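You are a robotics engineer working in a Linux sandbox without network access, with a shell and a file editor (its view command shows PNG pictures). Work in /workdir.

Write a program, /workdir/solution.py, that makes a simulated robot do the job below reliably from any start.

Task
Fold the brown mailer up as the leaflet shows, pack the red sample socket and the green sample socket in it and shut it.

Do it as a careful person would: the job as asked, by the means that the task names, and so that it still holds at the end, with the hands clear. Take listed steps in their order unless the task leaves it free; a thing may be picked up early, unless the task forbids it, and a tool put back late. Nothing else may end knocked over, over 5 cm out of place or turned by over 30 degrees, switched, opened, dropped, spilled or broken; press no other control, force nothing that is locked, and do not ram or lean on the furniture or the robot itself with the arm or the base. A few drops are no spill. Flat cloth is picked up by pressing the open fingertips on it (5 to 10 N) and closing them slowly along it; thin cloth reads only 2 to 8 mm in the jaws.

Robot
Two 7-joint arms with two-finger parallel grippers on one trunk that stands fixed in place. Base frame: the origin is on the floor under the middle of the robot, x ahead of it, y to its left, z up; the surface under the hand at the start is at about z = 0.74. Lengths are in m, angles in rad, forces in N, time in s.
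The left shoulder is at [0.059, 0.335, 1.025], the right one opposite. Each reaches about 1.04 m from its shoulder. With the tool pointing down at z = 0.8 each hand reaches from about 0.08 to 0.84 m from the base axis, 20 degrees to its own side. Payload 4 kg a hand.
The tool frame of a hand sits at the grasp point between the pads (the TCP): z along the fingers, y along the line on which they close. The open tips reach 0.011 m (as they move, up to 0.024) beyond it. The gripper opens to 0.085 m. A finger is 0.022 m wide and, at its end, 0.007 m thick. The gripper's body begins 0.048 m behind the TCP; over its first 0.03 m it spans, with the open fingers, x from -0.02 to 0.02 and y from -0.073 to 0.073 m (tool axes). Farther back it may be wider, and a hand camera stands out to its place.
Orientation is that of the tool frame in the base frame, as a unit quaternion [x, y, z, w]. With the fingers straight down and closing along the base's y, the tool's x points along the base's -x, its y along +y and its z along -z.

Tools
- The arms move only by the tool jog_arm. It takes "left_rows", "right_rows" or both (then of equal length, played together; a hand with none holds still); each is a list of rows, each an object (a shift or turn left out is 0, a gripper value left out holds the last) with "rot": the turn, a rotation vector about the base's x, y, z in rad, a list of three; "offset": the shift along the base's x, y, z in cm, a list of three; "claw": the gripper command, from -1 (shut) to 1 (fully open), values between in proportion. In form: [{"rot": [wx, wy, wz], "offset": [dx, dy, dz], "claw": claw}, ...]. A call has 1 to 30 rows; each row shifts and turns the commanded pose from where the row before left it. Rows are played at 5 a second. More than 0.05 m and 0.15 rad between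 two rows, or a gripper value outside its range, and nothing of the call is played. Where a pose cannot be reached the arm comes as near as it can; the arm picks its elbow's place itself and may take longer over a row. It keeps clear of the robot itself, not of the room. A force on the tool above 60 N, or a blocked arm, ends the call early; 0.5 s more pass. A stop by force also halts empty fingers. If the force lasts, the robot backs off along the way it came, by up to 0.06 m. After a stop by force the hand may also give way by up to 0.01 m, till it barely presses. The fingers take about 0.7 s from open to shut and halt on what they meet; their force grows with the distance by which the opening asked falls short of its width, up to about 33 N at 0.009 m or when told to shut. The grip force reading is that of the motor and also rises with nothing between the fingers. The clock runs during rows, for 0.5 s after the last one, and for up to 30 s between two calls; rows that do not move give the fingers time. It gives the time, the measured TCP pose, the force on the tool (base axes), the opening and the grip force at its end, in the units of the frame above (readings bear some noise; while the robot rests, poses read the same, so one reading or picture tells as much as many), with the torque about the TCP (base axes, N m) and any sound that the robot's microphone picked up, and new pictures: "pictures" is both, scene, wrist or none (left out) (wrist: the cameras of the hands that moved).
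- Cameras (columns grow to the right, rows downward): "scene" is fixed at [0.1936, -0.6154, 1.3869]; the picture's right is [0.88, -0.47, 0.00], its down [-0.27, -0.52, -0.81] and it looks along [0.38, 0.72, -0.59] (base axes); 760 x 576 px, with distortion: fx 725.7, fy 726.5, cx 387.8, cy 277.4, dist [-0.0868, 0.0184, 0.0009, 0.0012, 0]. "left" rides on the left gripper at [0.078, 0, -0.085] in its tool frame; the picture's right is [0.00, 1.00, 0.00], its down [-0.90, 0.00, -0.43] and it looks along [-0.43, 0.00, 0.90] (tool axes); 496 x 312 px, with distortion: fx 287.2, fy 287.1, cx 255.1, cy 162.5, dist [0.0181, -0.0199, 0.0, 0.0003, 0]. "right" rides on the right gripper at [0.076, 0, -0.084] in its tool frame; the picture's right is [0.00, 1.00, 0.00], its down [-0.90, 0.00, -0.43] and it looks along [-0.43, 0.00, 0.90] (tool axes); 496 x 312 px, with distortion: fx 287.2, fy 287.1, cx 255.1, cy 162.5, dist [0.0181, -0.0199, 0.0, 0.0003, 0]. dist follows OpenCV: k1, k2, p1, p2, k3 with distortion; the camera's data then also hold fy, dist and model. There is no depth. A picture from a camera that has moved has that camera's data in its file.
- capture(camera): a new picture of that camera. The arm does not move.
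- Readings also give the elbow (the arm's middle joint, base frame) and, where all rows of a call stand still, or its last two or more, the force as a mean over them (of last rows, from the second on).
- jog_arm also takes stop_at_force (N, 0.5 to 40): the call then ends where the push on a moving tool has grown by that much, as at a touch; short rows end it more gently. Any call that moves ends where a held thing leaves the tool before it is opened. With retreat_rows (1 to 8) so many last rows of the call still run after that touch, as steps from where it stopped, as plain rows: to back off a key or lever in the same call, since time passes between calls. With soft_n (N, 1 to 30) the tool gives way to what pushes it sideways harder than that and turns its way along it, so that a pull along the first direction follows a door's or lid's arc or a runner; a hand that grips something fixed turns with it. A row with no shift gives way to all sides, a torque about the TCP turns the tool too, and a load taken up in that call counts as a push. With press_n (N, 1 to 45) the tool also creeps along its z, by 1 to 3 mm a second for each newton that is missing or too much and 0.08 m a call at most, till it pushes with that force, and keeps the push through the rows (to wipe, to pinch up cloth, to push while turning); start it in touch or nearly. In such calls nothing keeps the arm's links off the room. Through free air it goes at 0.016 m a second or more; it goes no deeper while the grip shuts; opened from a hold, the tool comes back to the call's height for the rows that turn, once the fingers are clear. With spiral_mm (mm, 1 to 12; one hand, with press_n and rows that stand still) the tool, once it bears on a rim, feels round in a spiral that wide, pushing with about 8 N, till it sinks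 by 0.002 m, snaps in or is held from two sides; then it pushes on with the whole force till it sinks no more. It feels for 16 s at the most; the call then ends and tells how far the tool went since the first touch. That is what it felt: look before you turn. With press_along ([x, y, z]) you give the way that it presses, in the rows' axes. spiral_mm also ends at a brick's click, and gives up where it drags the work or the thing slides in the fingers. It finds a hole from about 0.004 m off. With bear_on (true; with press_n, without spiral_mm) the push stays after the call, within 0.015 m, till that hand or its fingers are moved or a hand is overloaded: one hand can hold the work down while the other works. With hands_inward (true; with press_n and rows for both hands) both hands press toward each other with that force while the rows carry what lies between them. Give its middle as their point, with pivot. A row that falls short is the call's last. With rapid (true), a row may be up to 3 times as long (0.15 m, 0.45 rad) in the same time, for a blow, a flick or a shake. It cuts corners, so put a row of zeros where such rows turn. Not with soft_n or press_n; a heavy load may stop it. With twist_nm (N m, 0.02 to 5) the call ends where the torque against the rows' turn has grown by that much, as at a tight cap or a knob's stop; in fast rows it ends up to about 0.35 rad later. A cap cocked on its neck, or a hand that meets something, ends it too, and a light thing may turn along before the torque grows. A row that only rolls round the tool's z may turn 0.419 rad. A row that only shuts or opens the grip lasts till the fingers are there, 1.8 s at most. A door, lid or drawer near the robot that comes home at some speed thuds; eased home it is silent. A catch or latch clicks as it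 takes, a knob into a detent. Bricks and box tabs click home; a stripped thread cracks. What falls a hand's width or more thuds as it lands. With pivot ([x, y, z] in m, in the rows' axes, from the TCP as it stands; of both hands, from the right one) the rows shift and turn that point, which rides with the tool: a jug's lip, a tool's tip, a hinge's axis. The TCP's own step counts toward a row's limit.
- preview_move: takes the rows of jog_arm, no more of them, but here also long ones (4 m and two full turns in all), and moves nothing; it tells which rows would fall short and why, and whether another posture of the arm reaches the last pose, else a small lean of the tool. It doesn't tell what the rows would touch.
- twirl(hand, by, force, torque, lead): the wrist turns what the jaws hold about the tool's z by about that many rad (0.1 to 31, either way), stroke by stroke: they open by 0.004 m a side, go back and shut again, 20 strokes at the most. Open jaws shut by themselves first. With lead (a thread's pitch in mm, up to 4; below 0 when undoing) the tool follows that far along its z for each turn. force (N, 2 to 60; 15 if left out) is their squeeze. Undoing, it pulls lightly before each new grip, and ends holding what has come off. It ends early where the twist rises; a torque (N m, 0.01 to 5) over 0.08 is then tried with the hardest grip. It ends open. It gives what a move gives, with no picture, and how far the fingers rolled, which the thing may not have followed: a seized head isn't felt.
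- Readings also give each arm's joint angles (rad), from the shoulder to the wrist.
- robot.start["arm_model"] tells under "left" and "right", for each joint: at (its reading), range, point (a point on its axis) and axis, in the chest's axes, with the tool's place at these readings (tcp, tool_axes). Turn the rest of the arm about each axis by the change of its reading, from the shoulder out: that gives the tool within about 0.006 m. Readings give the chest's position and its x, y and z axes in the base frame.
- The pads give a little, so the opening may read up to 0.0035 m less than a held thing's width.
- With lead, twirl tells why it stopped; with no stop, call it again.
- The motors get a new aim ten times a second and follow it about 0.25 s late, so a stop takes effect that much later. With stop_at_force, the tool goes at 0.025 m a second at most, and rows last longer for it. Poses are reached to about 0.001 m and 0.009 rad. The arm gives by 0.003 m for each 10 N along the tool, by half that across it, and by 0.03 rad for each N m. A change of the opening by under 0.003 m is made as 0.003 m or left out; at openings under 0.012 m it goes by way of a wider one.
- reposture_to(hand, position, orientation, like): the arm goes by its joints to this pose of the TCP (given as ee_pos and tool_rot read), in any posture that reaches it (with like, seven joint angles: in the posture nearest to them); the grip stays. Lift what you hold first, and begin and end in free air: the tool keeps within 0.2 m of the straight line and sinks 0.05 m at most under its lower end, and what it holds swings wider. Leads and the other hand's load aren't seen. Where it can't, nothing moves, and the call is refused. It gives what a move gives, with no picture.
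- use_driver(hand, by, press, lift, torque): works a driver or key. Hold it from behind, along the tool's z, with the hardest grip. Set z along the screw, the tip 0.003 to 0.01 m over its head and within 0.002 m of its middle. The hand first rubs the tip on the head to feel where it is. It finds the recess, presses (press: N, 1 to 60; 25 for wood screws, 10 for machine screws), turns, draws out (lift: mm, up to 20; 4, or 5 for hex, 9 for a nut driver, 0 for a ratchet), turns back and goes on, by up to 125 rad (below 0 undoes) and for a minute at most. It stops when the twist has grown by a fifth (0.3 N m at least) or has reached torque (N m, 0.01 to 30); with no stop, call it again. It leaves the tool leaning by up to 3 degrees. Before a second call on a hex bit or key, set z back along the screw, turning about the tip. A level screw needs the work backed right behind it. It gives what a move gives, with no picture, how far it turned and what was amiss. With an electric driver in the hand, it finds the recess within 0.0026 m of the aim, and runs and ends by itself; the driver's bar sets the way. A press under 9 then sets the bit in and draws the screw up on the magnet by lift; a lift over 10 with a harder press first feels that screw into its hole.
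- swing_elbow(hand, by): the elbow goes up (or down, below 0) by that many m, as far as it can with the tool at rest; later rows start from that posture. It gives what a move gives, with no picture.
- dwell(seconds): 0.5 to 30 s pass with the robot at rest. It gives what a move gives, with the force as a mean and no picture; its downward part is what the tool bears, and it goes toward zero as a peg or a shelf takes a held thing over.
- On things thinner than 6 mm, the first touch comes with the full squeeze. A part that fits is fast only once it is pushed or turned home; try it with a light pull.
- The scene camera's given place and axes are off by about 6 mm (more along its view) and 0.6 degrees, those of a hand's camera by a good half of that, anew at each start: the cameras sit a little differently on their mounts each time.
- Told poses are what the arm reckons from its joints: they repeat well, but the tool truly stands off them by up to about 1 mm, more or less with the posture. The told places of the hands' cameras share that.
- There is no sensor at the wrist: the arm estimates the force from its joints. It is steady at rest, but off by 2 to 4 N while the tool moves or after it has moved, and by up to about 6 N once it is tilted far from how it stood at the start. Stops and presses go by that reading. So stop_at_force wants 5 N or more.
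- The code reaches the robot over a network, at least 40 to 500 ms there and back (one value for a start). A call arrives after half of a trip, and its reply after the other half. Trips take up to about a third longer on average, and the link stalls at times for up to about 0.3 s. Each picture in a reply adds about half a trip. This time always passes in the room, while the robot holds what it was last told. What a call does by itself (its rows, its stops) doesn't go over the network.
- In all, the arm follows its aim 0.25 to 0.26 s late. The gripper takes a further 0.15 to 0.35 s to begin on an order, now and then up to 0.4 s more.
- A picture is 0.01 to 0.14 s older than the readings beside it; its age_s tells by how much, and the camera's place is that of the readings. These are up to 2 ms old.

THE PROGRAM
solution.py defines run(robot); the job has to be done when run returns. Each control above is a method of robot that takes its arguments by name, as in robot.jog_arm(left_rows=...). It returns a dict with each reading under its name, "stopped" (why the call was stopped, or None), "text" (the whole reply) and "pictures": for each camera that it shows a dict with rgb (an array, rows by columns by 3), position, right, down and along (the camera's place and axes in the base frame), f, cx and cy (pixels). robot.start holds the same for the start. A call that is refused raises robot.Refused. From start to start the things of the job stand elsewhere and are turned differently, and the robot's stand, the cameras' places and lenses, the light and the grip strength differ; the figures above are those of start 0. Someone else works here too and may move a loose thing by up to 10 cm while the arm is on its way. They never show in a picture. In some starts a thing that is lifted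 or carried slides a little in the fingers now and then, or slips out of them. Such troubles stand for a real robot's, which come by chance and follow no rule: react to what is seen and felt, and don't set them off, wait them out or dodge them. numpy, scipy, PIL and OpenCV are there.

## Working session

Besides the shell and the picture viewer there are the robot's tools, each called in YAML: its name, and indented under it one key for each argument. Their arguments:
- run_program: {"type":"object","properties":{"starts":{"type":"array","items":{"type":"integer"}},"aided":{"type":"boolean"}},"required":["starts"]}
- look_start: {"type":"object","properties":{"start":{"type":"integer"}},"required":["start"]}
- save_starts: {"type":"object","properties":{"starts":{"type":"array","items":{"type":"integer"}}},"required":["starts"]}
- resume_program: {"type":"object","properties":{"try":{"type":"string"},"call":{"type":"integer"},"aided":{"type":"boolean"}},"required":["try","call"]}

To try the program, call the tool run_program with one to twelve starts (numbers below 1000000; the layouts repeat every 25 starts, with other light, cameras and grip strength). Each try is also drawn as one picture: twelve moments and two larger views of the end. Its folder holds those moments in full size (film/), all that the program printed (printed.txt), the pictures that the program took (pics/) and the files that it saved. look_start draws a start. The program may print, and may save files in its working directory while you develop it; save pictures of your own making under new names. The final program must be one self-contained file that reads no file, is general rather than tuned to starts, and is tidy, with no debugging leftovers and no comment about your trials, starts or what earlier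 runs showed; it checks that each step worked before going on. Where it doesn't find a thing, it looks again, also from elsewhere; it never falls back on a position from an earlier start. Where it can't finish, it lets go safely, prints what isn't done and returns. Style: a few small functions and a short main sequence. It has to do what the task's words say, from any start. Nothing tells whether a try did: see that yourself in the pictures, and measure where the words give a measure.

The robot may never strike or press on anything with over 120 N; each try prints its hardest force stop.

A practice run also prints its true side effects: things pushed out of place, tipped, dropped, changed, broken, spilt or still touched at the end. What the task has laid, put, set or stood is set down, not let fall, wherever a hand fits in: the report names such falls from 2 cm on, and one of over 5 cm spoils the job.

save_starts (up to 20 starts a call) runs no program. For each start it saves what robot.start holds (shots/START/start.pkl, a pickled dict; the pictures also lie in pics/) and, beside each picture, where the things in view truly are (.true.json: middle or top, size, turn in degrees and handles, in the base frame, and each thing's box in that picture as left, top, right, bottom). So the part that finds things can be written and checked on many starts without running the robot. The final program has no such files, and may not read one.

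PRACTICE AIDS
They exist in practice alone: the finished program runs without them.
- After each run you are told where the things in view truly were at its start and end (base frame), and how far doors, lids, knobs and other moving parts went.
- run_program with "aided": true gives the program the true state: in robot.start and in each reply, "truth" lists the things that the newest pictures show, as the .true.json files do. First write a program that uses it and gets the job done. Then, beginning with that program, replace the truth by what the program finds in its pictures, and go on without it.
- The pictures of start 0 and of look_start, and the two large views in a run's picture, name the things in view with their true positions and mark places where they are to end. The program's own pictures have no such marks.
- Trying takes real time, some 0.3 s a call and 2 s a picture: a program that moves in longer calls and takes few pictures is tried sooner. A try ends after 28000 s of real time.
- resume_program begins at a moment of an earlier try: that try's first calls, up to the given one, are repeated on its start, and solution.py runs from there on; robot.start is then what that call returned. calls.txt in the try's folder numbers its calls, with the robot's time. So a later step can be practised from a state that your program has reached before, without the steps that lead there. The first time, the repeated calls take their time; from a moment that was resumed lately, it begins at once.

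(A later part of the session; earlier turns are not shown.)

View /workdir/v/all0.png

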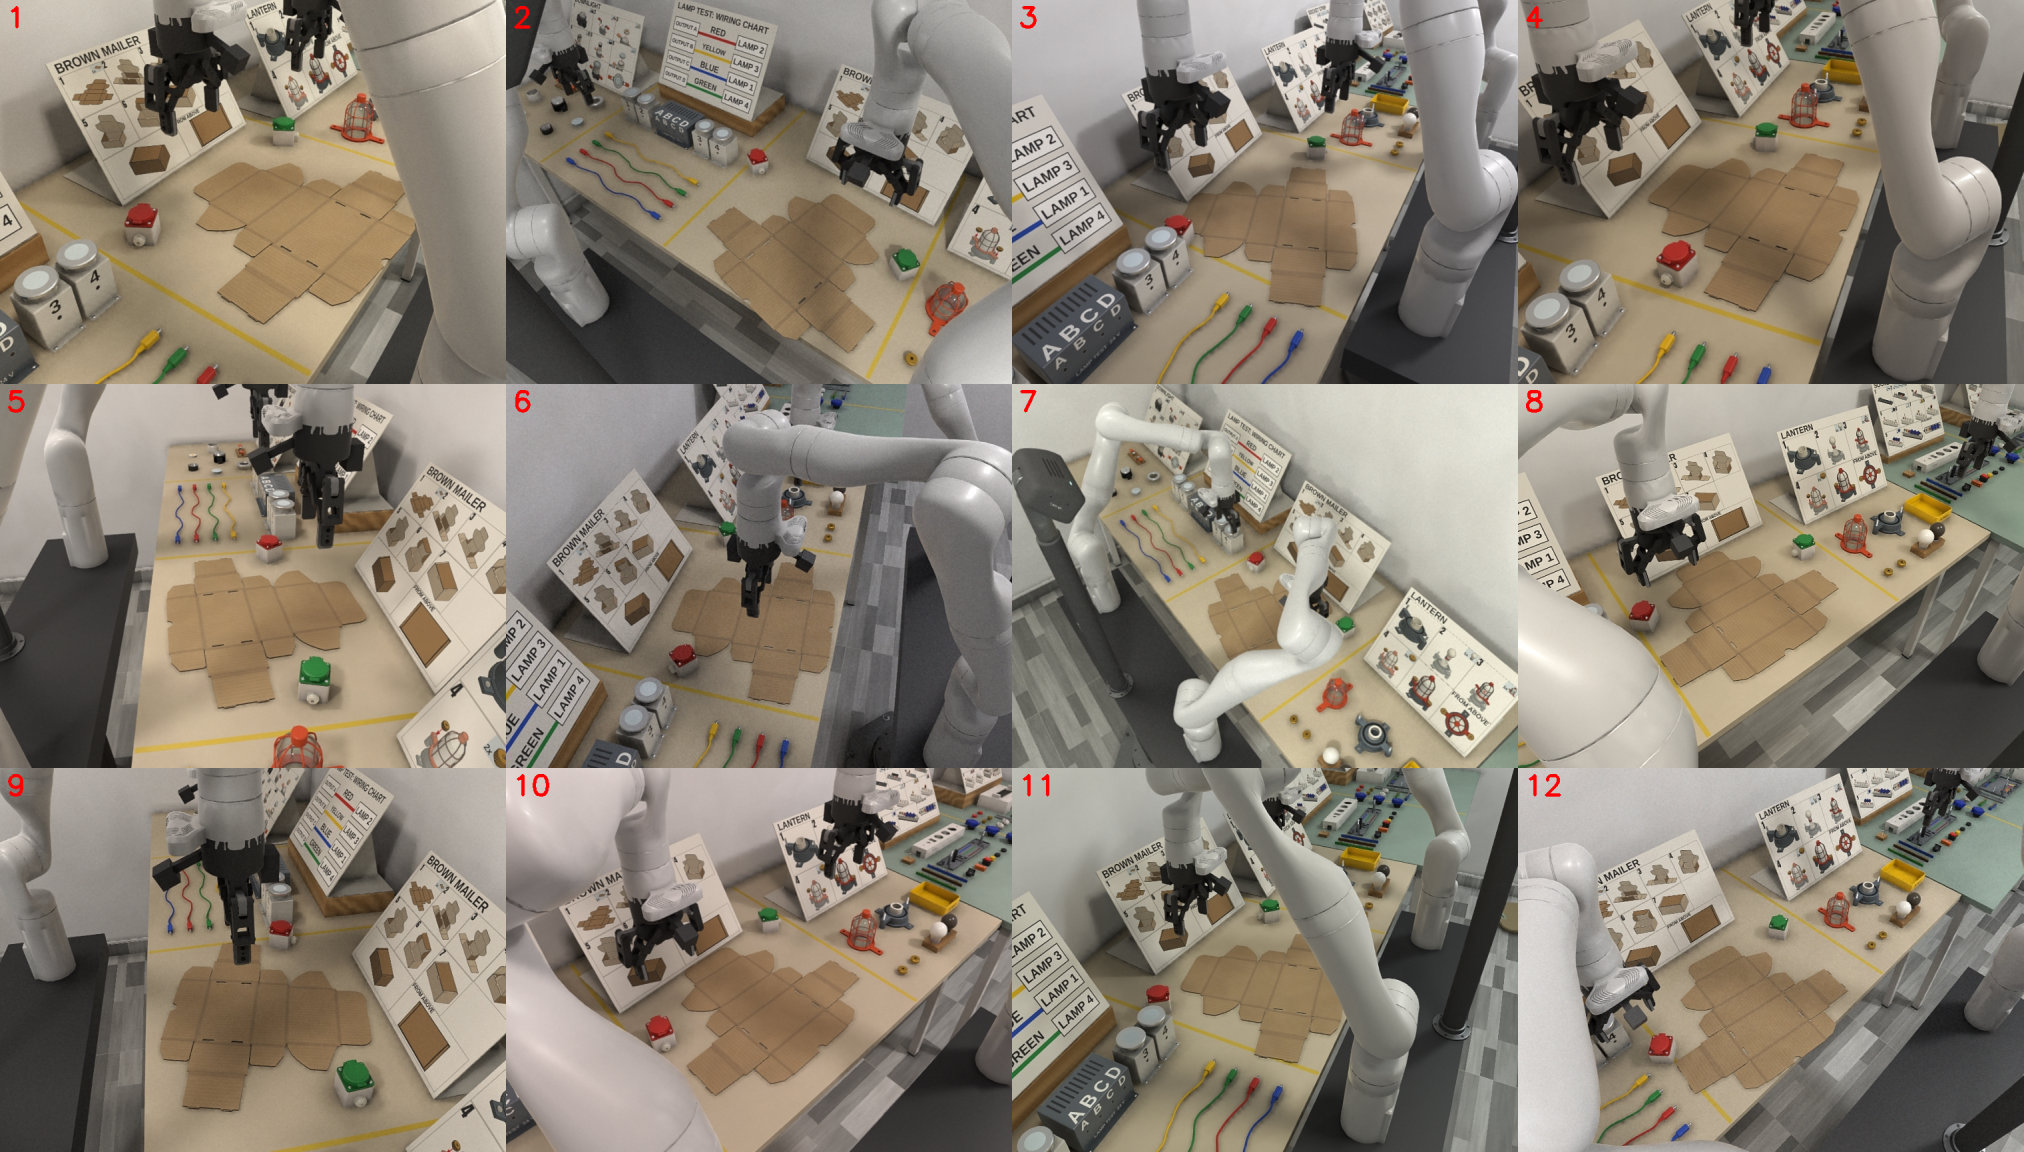

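View /workdir/v/all1.png

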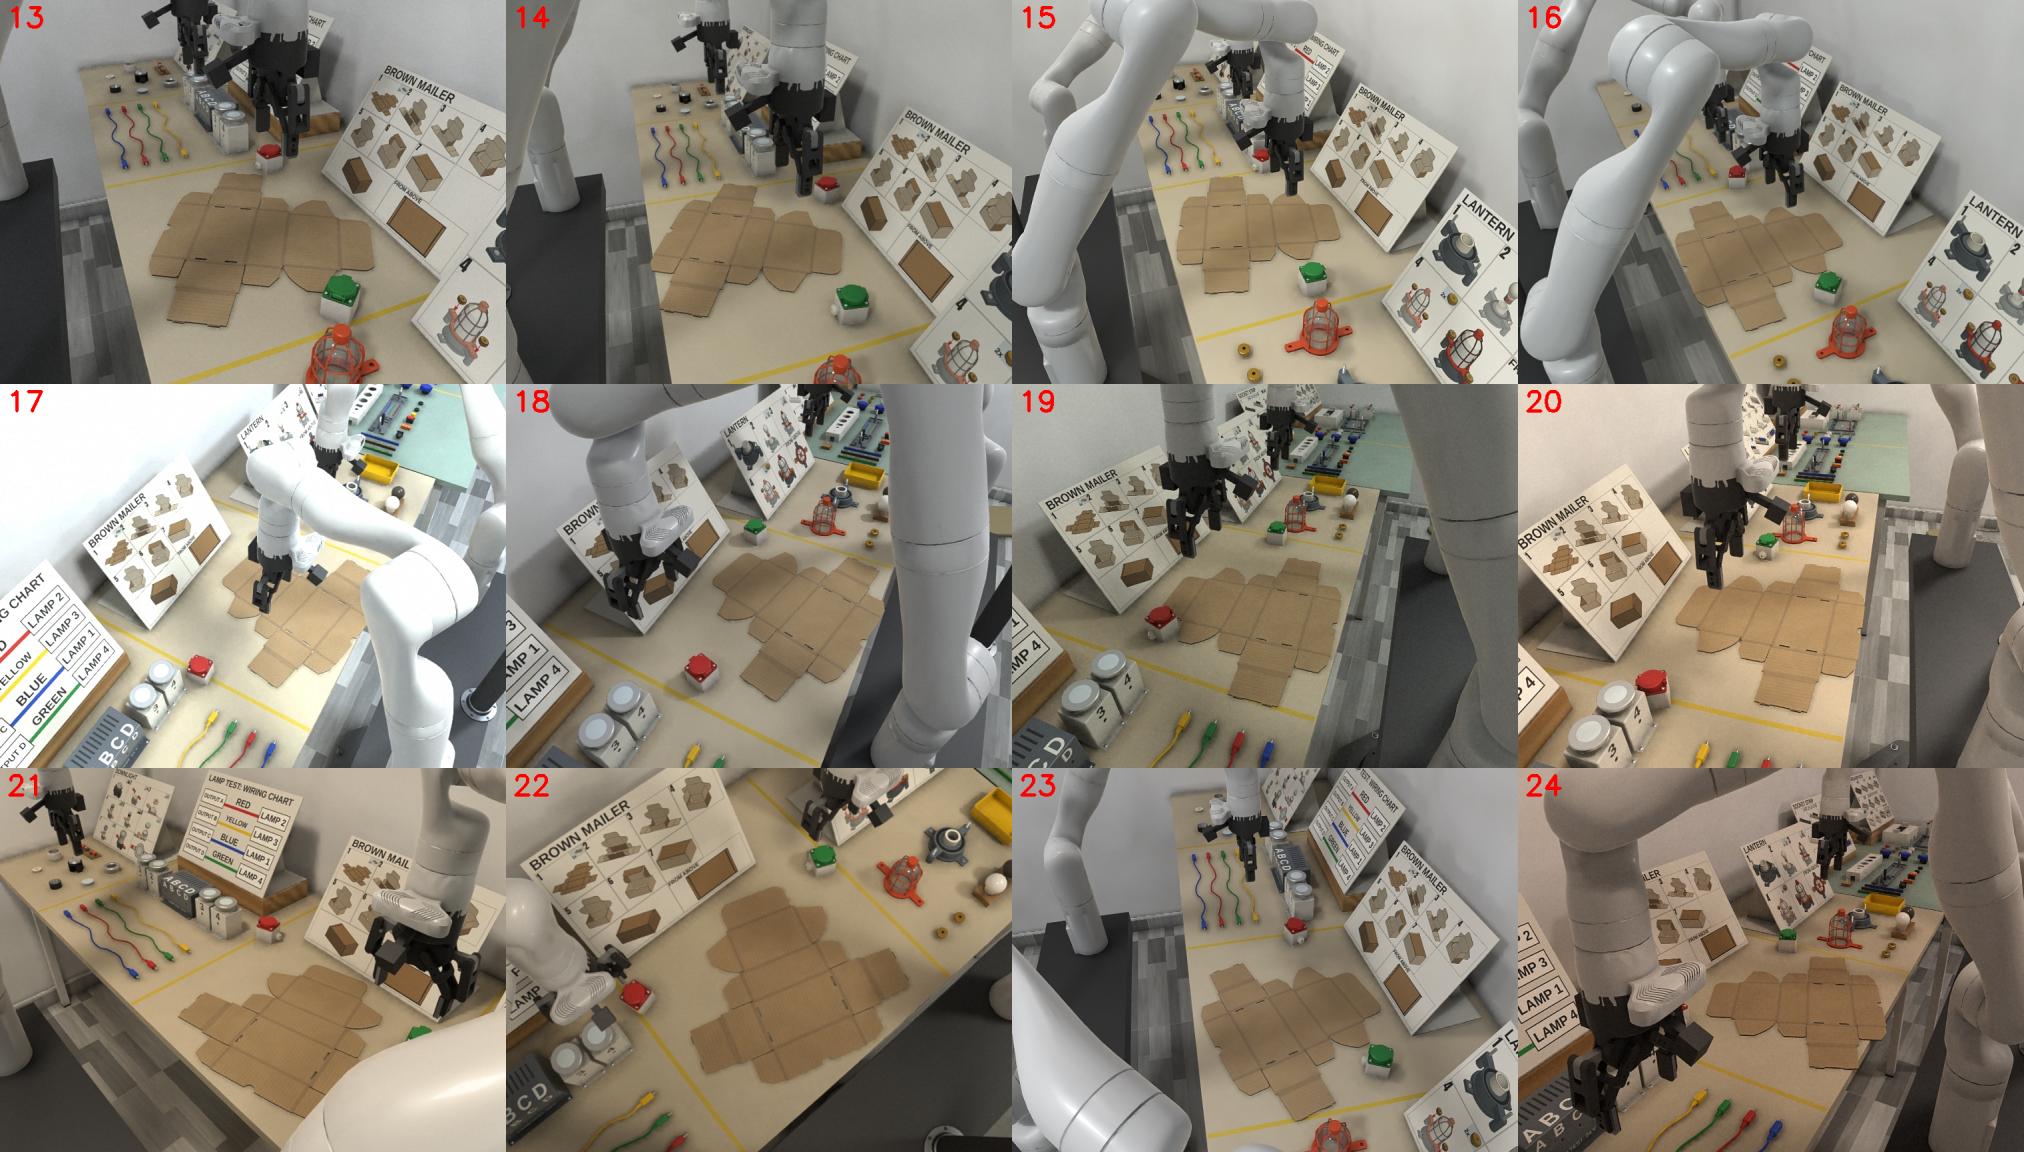

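```bash
cd /workdir; pip list 2>/dev/null; which gcc g++ cc; python3 - <<'E'
import json,numpy as np,collections
acc=collections.defaultdict(list)
for s in range(25):
    seen={}
    for c in ['scene','left','right']:
        for t in json.load(open(f'/workdir/shots/{s}/pics/000_{c}.true.json'))['things']:
            seen[t['name']]=t
    m=seen['brown mailer']; c=np.array(m['centre']); a=np.radians(m['yaw']+90)
    R=np.array([[np.cos(a),np.sin(a),0],[-np.sin(a),np.cos(a),0],[0,0,1]])
    for n,t in seen.items():
        if 'mailer' in n:
            for k in('centre','pivot','top'):
                if k in t: acc[n,k].append(R@(np.array(t[k])-c))
            if 'handles' in t: acc[n,'handle'].append(R@(np.array(t['handles'][0])-c))
            if 'axis' in t: acc[n,'axis'].append(R@np.array(t['axis'])/1000)
            if 'shut_open' in t: acc[n,'so'].append(np.array(t['shut_open']+[0])/1000)
for k in sorted(acc): print(k,len(acc[k]),np.round(np.mean(acc[k],0)*1000,1))
E
```

```text
('brown mailer', 'centre') 25 [0. 0. 0.]
('brown mailer back wall', 'axis') 4 [-0. -1.  0.]
('brown mailer back wall', 'centre') 4 [88.4  0.3  0. ]
('brown mailer back wall', 'pivot') 4 [54.   0.1  0. ]
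('brown mailer back wall', 'so') 4 [90.  0.  0.]
('brown mailer front wall', 'axis') 1 [-0.  1.  0.]
('brown mailer front wall', 'centre') 1 [-88.8  -0.8   0. ]
('brown mailer front wall', 'pivot') 1 [-54.2  -0.7   0. ]
('brown mailer front wall', 'so') 1 [90.  0.  0.]
('brown mailer inside', 'top') 25 [4. 0. 2.]
('brown mailer left back ear', 'axis') 17 [ 1. -0.  0.]
('brown mailer left back ear', 'centre') 17 [ 87.2 113.7   0. ]
('brown mailer left back ear', 'handle') 17 [ 83.5 131.8   0. ]
('brown mailer left back ear', 'pivot') 17 [89.4 89.9  0. ]
('brown mailer left back ear', 'so') 17 [90.  0.  0.]
('brown mailer left front ear', 'axis') 6 [ 1. -0.  0.]
('brown mailer left front ear', 'centre') 6 [-86.7 114.4   0. ]
('brown mailer left front ear', 'handle') 6 [-82.8 132.4   0. ]
('brown mailer left front ear', 'pivot') 6 [-88.8  90.4   0. ]
('brown mailer left front ear', 'so') 6 [90.  0.  0.]
('brown mailer left inner wall', 'axis') 20 [ 1. -0.  0.]
('brown mailer left inner wall', 'centre') 20 [  0.5 203.1   0. ]
('brown mailer left inner wall', 'handle') 20 [  0.5 229.5   0. ]
('brown mailer left inner wall', 'pivot') 20 [  0.3 169.2   0. ]
('brown mailer left inner wall', 'so') 20 [90.  0.  0.]
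('brown mailer left lid wing', 'axis') 11 [ 1. -0.  0.]
('brown mailer left lid wing', 'centre') 11 [175.2 107.6   0. ]
('brown mailer left lid wing', 'handle') 11 [185.2 134.1   0. ]
('brown mailer left lid wing', 'pivot') 11 [173.8  81.9   0. ]
('brown mailer left lid wing', 'so') 11 [90.  0.  0.]
('brown mailer left outer wall', 'axis') 15 [ 1. -0.  0.]
('brown mailer left outer wall', 'centre') 15 [  0.3 128.1   0. ]
('brown mailer left outer wall', 'pivot') 15 [ 0.3 93.4  0. ]
('brown mailer left outer wall', 'so') 15 [90.  0.  0.]
('brown mailer left wall top', 'axis') 20 [ 1. -0.  0.]
('brown mailer left wall top', 'centre') 20 [  0.5 165.9   0. ]
('brown mailer left wall top', 'pivot') 20 [  0.3 162.4   0. ]
('brown mailer left wall top', 'so') 20 [90.  0.  0.]
('brown mailer lid', 'axis') 6 [-0. -1.  0.]
('brown mailer lid', 'centre') 6 [175.6   0.    0. ]
('brown mailer lid', 'pivot') 6 [ 1.231e+02 -1.000e-01  0.000e+00]
('brown mailer lid', 'so') 6 [90.  0.  0.]
('brown mailer right back ear', 'axis') 17 [-1.  0.  0.]
('brown mailer right back ear', 'centre') 17 [  87.2 -113.9    0. ]
('brown mailer right back ear', 'handle') 17 [  83.2 -131.8    0. ]
('brown mailer right back ear', 'pivot') 17 [ 89.2 -89.9   0. ]
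('brown mailer right back ear', 'so') 17 [90.  0.  0.]
('brown mailer right front ear', 'axis') 4 [-1. -0.  0.]
('brown mailer right front ear', 'centre') 4 [ -86.7 -113.9    0. ]
('brown mailer right front ear', 'handle') 4 [ -82.8 -132.1    0. ]
('brown mailer right front ear', 'pivot') 4 [-88.6 -89.8   0. ]
('brown mailer right front ear', 'so') 4 [90.  0.  0.]
('brown mailer right inner wall', 'axis') 15 [-1.  0.  0.]
('brown mailer right inner wall', 'centre') 15 [-2.000e-01 -2.031e+02  0.000e+00]
('brown mailer right inner wall', 'handle') 15 [-2.000e-01 -2.294e+02  0.000e+00]
('brown mailer right inner wall', 'pivot') 15 [-1.00e-01 -1.69e+02  0.00e+00]
('brown mailer right inner wall', 'so') 15 [90.  0.  0.]
('brown mailer right lid wing', 'axis') 11 [-1.  0.  0.]
('brown mailer right lid wing', 'centre') 11 [ 175.  -107.6    0. ]
('brown mailer right lid wing', 'handle') 11 [ 184.9 -134.     0. ]
('brown mailer right lid wing', 'pivot') 11 [173.8 -82.    0. ]
('brown mailer right lid wing', 'so') 11 [90.  0.  0.]
('brown mailer right outer wall', 'axis') 12 [-1. -0.  0.]
('brown mailer right outer wall', 'centre') 12 [   0.  -127.9    0. ]
('brown mailer right outer wall', 'pivot') 12 [  0.  -93.2   0. ]
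('brown mailer right outer wall', 'so') 12 [90.  0.  0.]
('brown mailer right wall top', 'axis') 14 [-1.  0.  0.]
('brown mailer right wall top', 'centre') 14 [  -0.2 -165.8    0. ]
('brown mailer right wall top', 'pivot') 14 [ 1.000e-01 -1.622e+02  0.000e+00]
('brown mailer right wall top', 'so') 14 [90.  0.  0.]
('brown mailer tuck flap', 'axis') 3 [-0. -1.  0.]
('brown mailer tuck flap', 'centre') 3 [258.8  -0.5   0. ]
('brown mailer tuck flap', 'handle') 3 [ 2.823e+02 -2.000e-01  0.000e+00]
('brown mailer tuck flap', 'pivot') 3 [ 2.278e+02 -2.000e-01  0.000e+00]
('brown mailer tuck flap', 'so') 3 [90.  0.  0.]which: no gcc in (/usr/local/sbin:/usr/local/bin:/usr/sbin:/usr/bin:/sbin:/bin)
which: no g++ in (/usr/local/sbin:/usr/local/bin:/usr/sbin:/usr/bin:/sbin:/bin)
which: no cc in (/usr/local/sbin:/usr/local/bin:/usr/sbin:/usr/bin:/sbin:/bin)
```

```bash
cd /workdir; python3 -c "
import numpy,scipy,cv2,PIL;print(numpy.__version__,scipy.__version__,cv2.__version__,PIL.__version__)
import pkgutil;print([m.name for m in pkgutil.iter_modules() if 'site-packages' in str(m.module_finder)])"
cat > solution.py <<'E'
import numpy as np, pickle, time
from scipy.spatial.transform import Rotation as Rot
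def rows_to(p0,q0,p1,R1,claw=None,step=0.045,rstep=0.14):
    d=np.array(p1)-np.array(p0); w=(R1*Rot.from_quat(q0).inv()).as_rotvec()
    n=int(max(1,np.ceil(np.linalg.norm(d)/step),np.ceil(np.linalg.norm(w)/rstep)))
    r={'offset':list(d*100/n),'rot':list(w/n)}
    if claw is not None: r['claw']=claw
    return [dict(r) for _ in range(n)]
def run(robot):
    s=robot.start
    print(s.keys()); print(s['truth'])
    DOWN=Rot.from_quat([0,1,0,0])
    out=[]
    def go(h,p,R,claw=None,pics='both',**k):
        nonlocal s
        s=robot.jog_arm(**{h+'_rows':rows_to(s[h+'_ee_pos'],s[h+'_tool_rot'],p,R,claw)},pictures=pics,**k) if pics else robot.jog_arm(**{h+'_rows':rows_to(s[h+'_ee_pos'],s[h+'_tool_rot'],p,R,claw)},**k)
        print(s['text']); print(s.get('truth')); out.append(s)
    go('right',[0.45,-0.3,1.05],DOWN)
    look=Rot.from_euler('y',0.446)*DOWN
    go('left',[0.46,0.03,1.1],look)
    go('left',[0.40,0.03,0.9],look)
    go('left',[0.40,0.12,0.85],look)
    go('left',[0.55,0.12,0.85],look)
    go('left',[0.60,0.03,1.0],DOWN,claw=-1)
    pickle.dump(out,open('out.pkl','wb'))
E
```

```text
2.3.5 1.16.1 4.12.0 12.3.0
['OpenGL', 'PIL', 'absl', 'etils', 'fsspec', 'glfw', 'importlib_resources', 'mujoco', 'numpy', 'scipy', 'typing_extensions', 'zipp']
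```

run_program:
  starts: [0]
  aided: true

```text
start 0: the program ran to its end; ended at 10 s after 6 calls; force stops 0; side effects: none; picture: runs/003_start0/film.png
truly, at the start (base frame, m): brown mailer middle [0.39, 0.028, 0.741], turned -89.0 degrees; red sample socket middle [0.523, 0.255, 0.768], turned -69.0 degrees; brown mailer inside top [0.394, 0.028, 0.743], turned -89.0 degrees; green sample socket middle [0.615, -0.22, 0.768], turned -145.0 degrees; socket lid middle [0.526, 0.257, 0.794], turned to -0.0 degrees (shut 0.0, open 115.0); brown mailer left back ear middle [0.475, 0.143, 0.741], turned to 0.0 degrees (shut 90.0, open 0.0); brown mailer left inner wall middle [0.387, 0.231, 0.741], turned to 0.0 degrees (shut 90.0, open 0.0); brown mailer left wall top middle [0.387, 0.193, 0.741], turned to 0.0 degrees (shut 90.0, open 0.0); brown mailer left lid wing middle [0.564, 0.138, 0.741], turned to 0.0 degrees (shut 90.0, open 0.0); brown mailer left outer wall middle [0.388, 0.156, 0.741], turned to -0.0 degrees (shut 90.0, open 0.0); yellow plug middle [0.444, 0.392, 0.746], turned 90.0 degrees; brown mailer right wall top middle [0.393, -0.138, 0.741], turned to 0.0 degrees (shut 90.0, open 0.0); brown mailer right inner wall middle [0.393, -0.175, 0.741], turned to 0.0 degrees (shut 90.0, open 0.0); brown mailer right outer wall middle [0.392, -0.1, 0.741], turned to -0.0 degrees (shut 90.0, open 0.0); brown mailer right back ear middle [0.479, -0.085, 0.741], turned to 0.0 degrees (shut 90.0, open 0.0); green plug middle [0.392, 0.392, 0.746], turned 90.0 degrees
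truly, at the end (base frame, m): brown mailer middle [0.39, 0.028, 0.741], turned -89.0 degrees; red sample socket middle [0.523, 0.255, 0.768], turned -69.0 degrees; brown mailer inside top [0.394, 0.028, 0.743], turned -89.0 degrees; green sample socket middle [0.615, -0.22, 0.768], turned -145.0 degrees; brown mailer lid middle [0.566, 0.03, 0.741], turned to -0.0 degrees (shut 90.0, open 0.0); brown mailer tuck flap middle [0.649, 0.032, 0.741], turned to -0.0 degrees (shut 90.0, open 0.0); caged glass middle [0.463, -0.345, 0.794], turned 0.0 degrees; mailer leaflet middle [0.811, 0.018, 0.873], turned -88.0 degrees; brown mailer right lid wing middle [0.567, -0.077, 0.741], turned to 0.0 degrees (shut 90.0, open 0.0); brown mailer left lid wing middle [0.564, 0.138, 0.741], turned to 0.0 degrees (shut 90.0, open 0.0); brown mailer back wall middle [0.479, 0.029, 0.741], turned to -0.0 degrees (shut 90.0, open 0.0); brown mailer right back ear middle [0.479, -0.085, 0.741], turned to 0.0 degrees (shut 90.0, open 0.0); brown mailer left back ear middle [0.475, 0.143, 0.741], turned to 0.0 degrees (shut 90.0, open 0.0); socket lid middle [0.617, -0.224, 0.794], turned to -0.0 degrees (shut 0.0, open 115.0); socket lid middle [0.526, 0.257, 0.794], turned to -0.0 degrees (shut 0.0, open 115.0); brown mailer right inner wall middle [0.393, -0.175, 0.741], turned to 0.0 degrees (shut 90.0, open 0.0)
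truly, parts that move: socket lid turns from 0 (shut) to 115 (open) degrees: -0 at the start, -0 to -0 on the way, -0 at the end; brown mailer left back ear turns from 90 (shut) to 0 (open) degrees: 0 at the start, 0 to 0 on the way, 0 at the end; brown mailer left inner wall turns from 90 (shut) to 0 (open) degrees: 0 at the start, 0 to 0 on the way, 0 at the end; brown mailer left wall top turns from 90 (shut) to 0 (open) degrees: 0 at the start, 0 to 0 on the way, 0 at the end; brown mailer left lid wing turns from 90 (shut) to 0 (open) degrees: 0 at the start, 0 to 0 on the way, 0 at the end; brown mailer left outer wall turns from 90 (shut) to 0 (open) degrees: -0 at the start, -0 to -0 on the way, -0 at the end; brown mailer right wall top turns from 90 (shut) to 0 (open) degrees: 0 at the start, 0 to 0 on the way, 0 at the end; brown mailer right inner wall turns from 90 (shut) to 0 (open) degrees: 0 at the start, 0 to 0 on the way, 0 at the end
0.064, 0.056], 'yaw': -145.0, 'tilt': 0, 'foot_top_z': [0.74, 0.796]}, {'name': 'brown mailer lid', 'centre': [0.566, 0.03, 0.741], 'moves': 'turns', 'axis': [0.02, -1.0, 0.0], 'pivot': [0.513, 0.03, 0.741], 'now': -0.0, 'shut_open': [90.0, 0.0]}, {'name': 'brown mailer tuck flap', 'centre': [0.649, 0.032, 0.741], 'handles': [[0.672, 0.032, 0.741]], 'moves': 'turns', 'axis': [0.02, -1.0, 0.0], 'pivot': [0.618, 0.031, 0.741], 'now': -0.0, 'shut_open': [90.0, 0.0]}, {'name': 'caged glass', 'centre': [0.463, -0.345, 0.794], 'size': [0.144, 0.078, 0.108], 'yaw': 0.0, 'tilt': 0, 'foot_top_z': [0.74, 0.848]}, {'name': 'mailer leaflet', 'centre': [0.811, 0.018, 0.873], 'size': [0.42, 0.193, 0.265], 'yaw': -88.0, 'tilt': 0, 'foot_top_z': [0.74, 1.005]}, {'name': 'brown mailer right lid wing', 'centre': [0.567, -0.077, 0.741], 'handles':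 [[0.577, -0.103, 0.741]], 'moves': 'turns', 'axis': [-1.0, -0.02, 0.0], 'pivot': [0.565, -0.052, 0.741], 'now': 0.0, 'shut_open': [90.0, 0.0]}, {'name': 'brown mailer left lid wing', 'centre': [0.564, 0.138, 0.741], 'handles': [[0.573, 0.165, 0.741]], 'moves': 'turns', 'axis': [1.0, 0.02, 0.0], 'pivot': [0.563, 0.112, 0.741], 'now': 0.0, 'shut_open': [90.0, 0.0]}, {'name': 'brown mailer back wall', 'centre': [0.479, 0.029, 0.741], 'moves': 'turns', 'axis': [0.02, -1.0, 0.0], 'pivot': [0.444, 0.028, 0.741], 'now': -0.0, 'shut_open': [90.0, 0.0]}, {'name': 'brown mailer right back ear', 'centre': [0.479, -0.085, 0.741], 'handles': [[0.476, -0.103, 0.741]], 'moves': 'turns', 'axis': [-1.0, -0.02, 0.0], 'pivot': [0.481, -0.061, 0.741], 'now': 0.0, 'shut_open': [90.0, 0.0]}, {'name': 'brown mailer left back ear', 'centre': [0.475, 0.143, 0.741], 'handles': [[0.471, 0.161, 0.741]], 'moves': 'turns', 'axis': [1.0, 0.02, 0.0], 'pivot': [0.478, 0.119, 0.741], 'now': 0.0, 'shut_open': [90.0, 0.0]}, {'name': 'socket lid', 'centre': [0.617, -0.224, 0.794], 'handles': [[0.604, -0.204, 0.794]], 'moves': 'turns', 'axis': [0.82, 0.57, 0.0], 'pivot': [0.631, -0.244, 0.793], 'now': -0.0, 'shut_open': [0.0, 115.0]}, {'name': 'socket lid', 'centre': [0.526, 0.257, 0.794], 'handles': [[0.505, 0.249, 0.794]], 'moves': 'turns', 'axis': [-0.35, 0.94, 0.0], 'pivot': [0.549, 0.266, 0.793], 'now': -0.0, 'shut_open': [0.0, 115.0]}, {'name': 'brown mailer right inner wall', 'centre': [0.393, -0.175, 0.741], 'handles': [[0.394, -0.202, 0.741]], 'moves': 'turns', 'axis': [-1.0, -0.02, 0.0], 'pivot': [0.393, -0.141, 0.741], 'now': 0.0, 'shut_open': [90.0, 0.0]}]
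```

```bash
cd /workdir; ls -R runs/003_start0; cat runs/003_start0/calls.txt; cut -c1-300 runs/003_start0/printed.txt | sed -n 3,30p; python3 -c "import mujoco;print(mujoco.__version__)"
```

```text
runs/003_start0:
calls.txt
film
film.png
out.pkl
pics
printed.txt
solution.py

runs/003_start0/film:
00_0s.png
01_2s.png
02_2s.png
03_4s.png
04_6s.png
05_6s.png
06_7s.png
07_7s.png
08_8s.png
09_10s.png
10_10s.png
11_10s.png

runs/003_start0/pics:
000_left.json
000_left.png
000_right.json
000_right.png
000_scene.json
000_scene.png
001_right.json
001_right.png
001_scene.json
001_scene.png
002_left.json
002_left.png
002_scene.json
002_scene.png
003_left.json
003_left.png
003_scene.json
003_scene.png
004_left.json
004_left.png
004_scene.json
004_scene.png
005_left.json
005_left.png
005_scene.json
005_scene.png
006_left.json
006_left.png
006_scene.json
006_scene.png
1 2.1 s jog_arm
2 3.9 s jog_arm
3 5.6 s jog_arm
4 6.8 s jog_arm
5 8.2 s jog_arm
6 9.9 s jog_arm
clock: 2.1
left_ee_pos: [0.4889, 0.2377, 1.027]
left_tool_rot: [-0.001, 1.0, 0.0, 0.0]
left_ft_force: [-0.6, -0.9, 0.2]
left_moment: [0.14, -0.09, -0.01]
left_opening: 0.0853
left_gripper_force: 0.0
left_joint angles: [-0.106, 0.368, -0.454, 1.506, 0.164, 1.304, 2.777]
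left_elbow: [0.2079, 0.3519, 1.4179]
right_ee_pos: [0.4505, -0.2994, 1.0497]
right_tool_rot: [0.0, 1.0, 0.001, 0.001]
right_ft_force: [1.9, -0.6, 0.7]
right_moment: [-0.1, 0.29, 0.04]
right_opening: 0.0853
right_gripper_force: 0.1
right_joint angles: [-0.433, 0.269, -0.661, 1.595, 0.168, 1.335, 2.894]
right_elbow: [0.1551, -0.3809, 1.4313]
right joints allow a turn about the tool's z of: [6.109, -0.175]
chest position: [-0.0001, 0.0001, 1.0248]
chest axes: [[1.0, 0.0, 0.0], [0.0, 1.0, 0.0], [0.0, 0.0, 1.0]]
[{'name': 'brown mailer', 'centre': [0.39, 0.028, 0.741], 'size': [0.186, 0.108, 0.003], 'yaw': -89.0, 'tilt': 0, 'foot_top_z': [0.74, 0.743]}, {'name': 'red sample socket', 'centre': [0.523, 0.255, 0.768], 'size': [0.05, 0.064, 0.056], 'yaw': -69.0, 'tilt': 0, 'foot_top_z': [0.74, 0.796]}, {'name':
clock: 3.9
left_ee_pos: [0.4616, 0.0456, 1.0948]
left_tool_rot: [0.0, 0.979, -0.001, -0.203]
left_ft_force: [0.2, -0.9, -1.3]
left_moment: [0.21, 0.18, -0.03]
left_opening: 0.0853
left_gripper_force: 0.1
3.10.0
```

View /workdir/runs/003_start0/film.png

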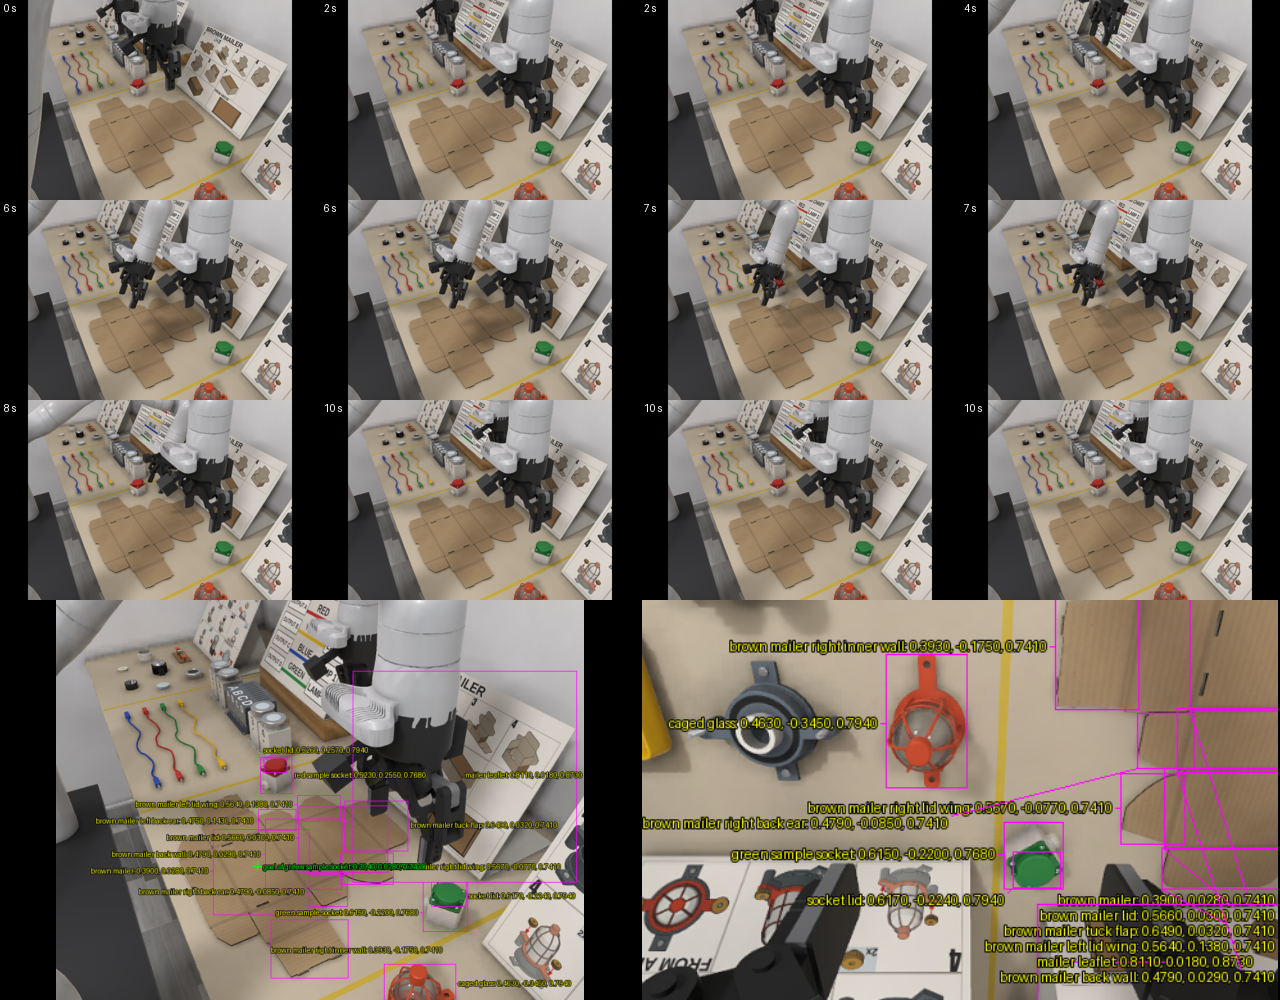

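```bash
cd /workdir; grep -v "^\[{" runs/003_start0/printed.txt | grep -E "clock|left_ee|left_tool|left_joint|allow|short|stop" | cut -c1-200; python3 - <<'E'
import cv2,numpy as np
ims=[cv2.imread(f'runs/003_start0/pics/00{i}_left.png') for i in (2,3,4,5)]
cv2.imwrite('v/a.png',cv2.resize(np.vstack([np.hstack(ims[:2]),np.hstack(ims[2:])]),None,fx=1.8,fy=1.8,interpolation=cv2.INTER_CUBIC))
E
```

```text
dict_keys(['stopped', 'text', 'clock', 'left_ee_pos', 'left_tool_rot', 'left_ft_force', 'left_moment', 'left_opening', 'left_gripper_force', 'left_joint angles', 'left_elbow', 'right_ee_pos', 'right_t
clock: 2.1
left_ee_pos: [0.4889, 0.2377, 1.027]
left_tool_rot: [-0.001, 1.0, 0.0, 0.0]
left_joint angles: [-0.106, 0.368, -0.454, 1.506, 0.164, 1.304, 2.777]
right joints allow a turn about the tool's z of: [6.109, -0.175]
clock: 3.9
left_ee_pos: [0.4616, 0.0456, 1.0948]
left_tool_rot: [0.0, 0.979, -0.001, -0.203]
left_joint angles: [0.342, 0.785, -0.489, 0.67, 0.07, 2.054, 2.41]
left hand out of reach, approached as far as the arm can: row 5 (row 5: joint 6 at its end (1 is at the shoulder); short by 0.017 m and 0.035 rad)
left joints allow a turn about the tool's z of: [0.698, -5.585]
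clock: 5.6
left_ee_pos: [0.4008, 0.0302, 0.9002]
left_tool_rot: [0.001, 0.976, 0.0, -0.219]
left_joint angles: [0.314, 0.803, -0.476, 1.321, 0.052, 1.422, 2.41]
left joints allow a turn about the tool's z of: [1.396, -6.283]
clock: 6.8
left_ee_pos: [0.3997, 0.12, 0.8496]
left_tool_rot: [-0.001, 0.975, -0.002, -0.223]
left_joint angles: [0.15, 0.791, -0.445, 1.546, 0.087, 1.253, 2.559]
left joints allow a turn about the tool's z of: [1.396, -6.283]
clock: 8.2
left_ee_pos: [0.5495, 0.1199, 0.8501]
left_tool_rot: [-0.001, 0.975, -0.001, -0.224]
left_joint angles: [0.18, 1.082, -0.403, 0.866, 0.161, 1.651, 2.665]
left joints allow a turn about the tool's z of: [0.524, -6.283]
clock: 9.9
left_ee_pos: [0.6002, 0.03, 0.9998]
left_tool_rot: [-0.001, 1.0, 0.003, 0.003]
left_joint angles: [0.379, 0.831, -0.375, 0.784, 0.281, 1.56, 2.499]
left joints allow a turn about the tool's z of: [0.698, -5.934]
```

View /workdir/v/a.png

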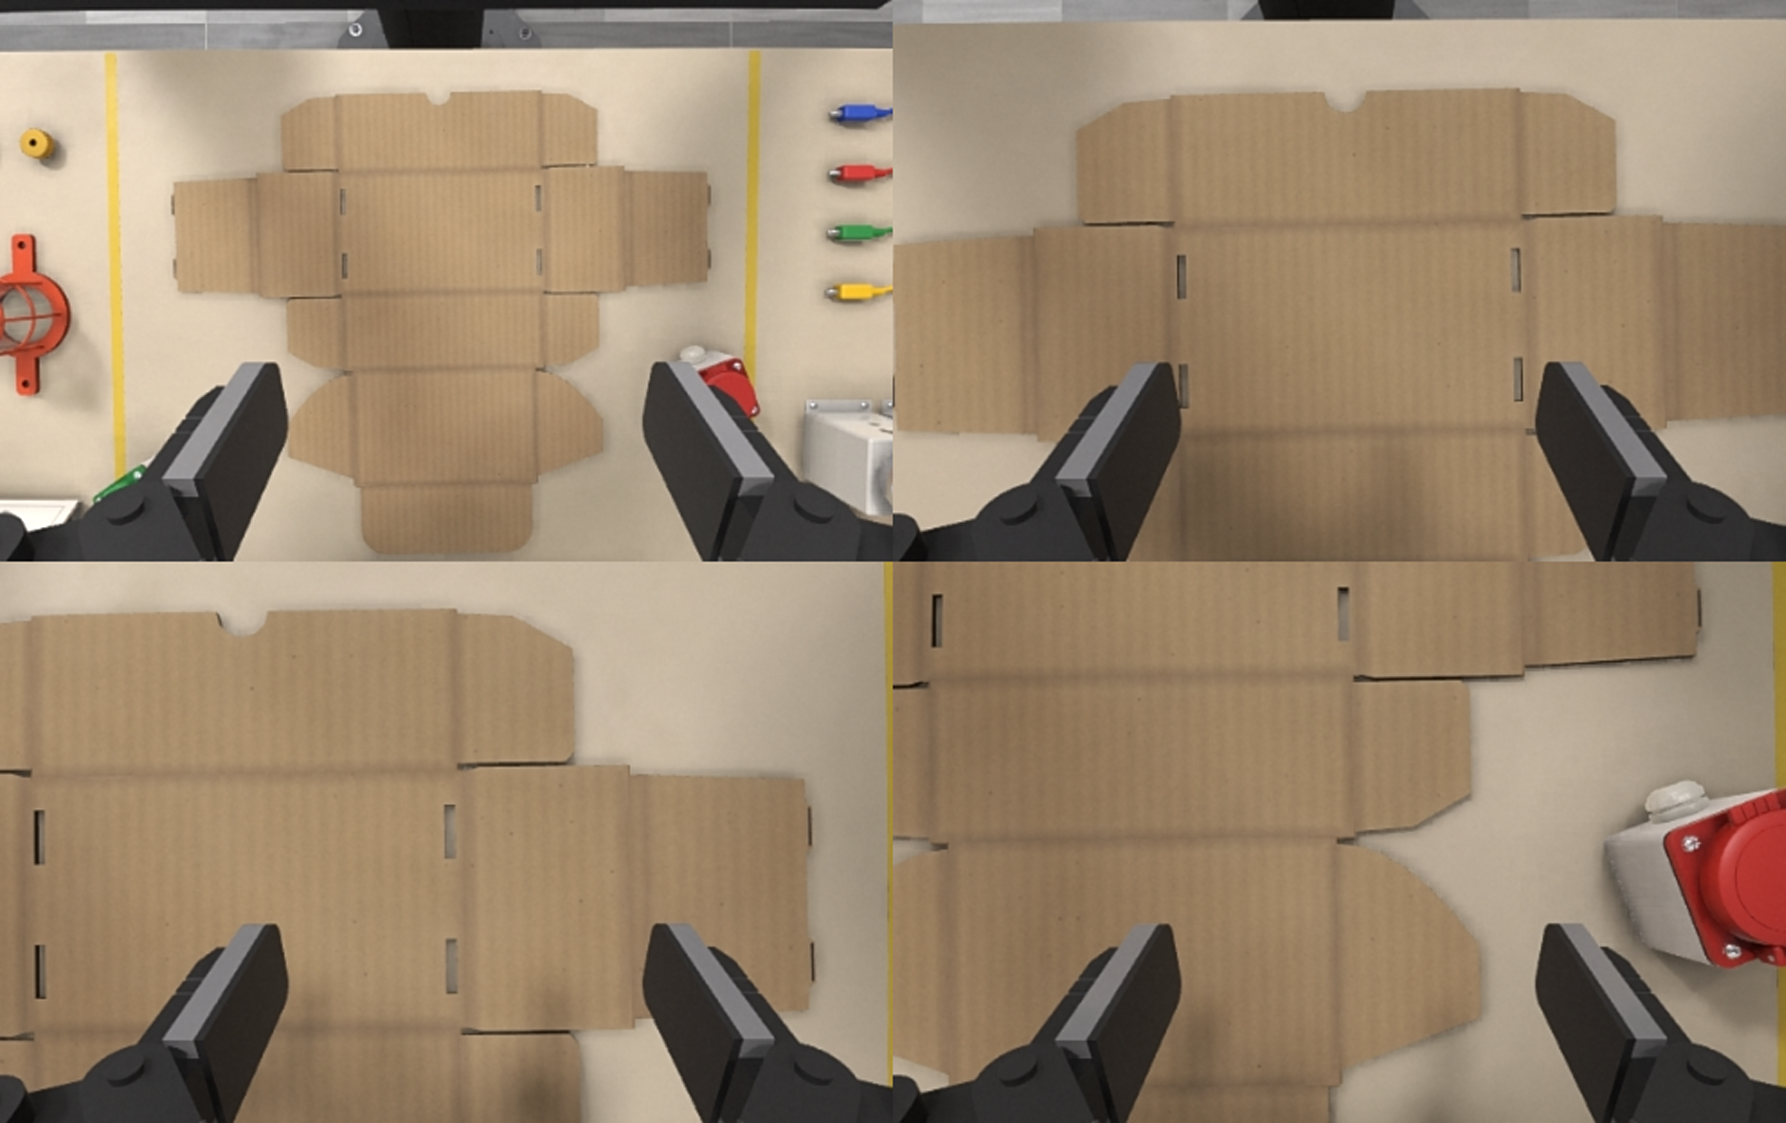

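```bash
cd /workdir; mkdir -p dev; cat > dev/cam.py <<'E'
import numpy as np, cv2
def project(pic,P):
    P=np.asarray(P,float); d=P-pic['position']
    z=d@pic['along']; x=(d@pic['right'])/z; y=(d@pic['down'])/z
    k1,k2,p1,p2,k3=pic['dist']; r2=x*x+y*y; g=1+k1*r2+k2*r2*r2+k3*r2**3
    xd=x*g+2*p1*x*y+p2*(r2+2*x*x); yd=y*g+p1*(r2+2*y*y)+2*p2*x*y
    return np.stack([pic['f']*xd+pic['cx'],pic['fy']*yd+pic['cy']],-1)
def ortho(pic,c,a,xr,yr,res,z=0.743):
    xs=np.arange(xr[0],xr[1],res); ys=np.arange(yr[0],yr[1],res)
    X,Y=np.meshgrid(xs,ys,indexing='ij')
    P=np.stack([c[0]+np.cos(a)*X-np.sin(a)*Y,c[1]+np.sin(a)*X+np.cos(a)*Y,np.full_like(X,z)],-1)
    uv=project(pic,P).astype(np.float32)
    return cv2.remap(pic['rgb'],uv[...,0],uv[...,1],cv2.INTER_CUBIC)
E
python3 - <<'E'
import sys; sys.path.insert(0,'dev')
from cam import *
import pickle
out=pickle.load(open('runs/003_start0/out.pkl','rb'))
c=(0.390,0.028);a=np.radians(1.1)
res=0.00025
xr=(-0.14,0.30);yr=(-0.02,0.26)
ims=[]
A=ortho(out[1]['pictures']['left'],c,a,xr,yr,res)
B=ortho(out[3]['pictures']['left'],c,a,xr,yr,res)
for im in (A,B):
    im=im[:,:,::-1].copy(); o=im.copy()
    for x in range(-140,300,10):
        r=int((x/1000-xr[0])/res); cv2.line(o,(0,r),(2000,r),(255,0,0),1)
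        cv2.putText(im,str(x),(0,r),0,0.5,(0,0,255),1);cv2.putText(o,str(x),(0,r),0,0.5,(0,0,255),1)
    for y in range(-20,260,10):
        r=int((y/1000-yr[0])/res); cv2.line(o,(r,0),(r,2000),(255,0,0),1)
        cv2.putText(im,str(y),(r,15),0,0.45,(0,0,255),1);cv2.putText(o,str(y),(r,15),0,0.45,(0,0,255),1)
    ims.append(cv2.addWeighted(im,0.75,o,0.25,0))
cv2.imwrite('v/a.png',ims[0]);cv2.imwrite('v/b.png',ims[1][:850])
E
```

```text
(no output)
```

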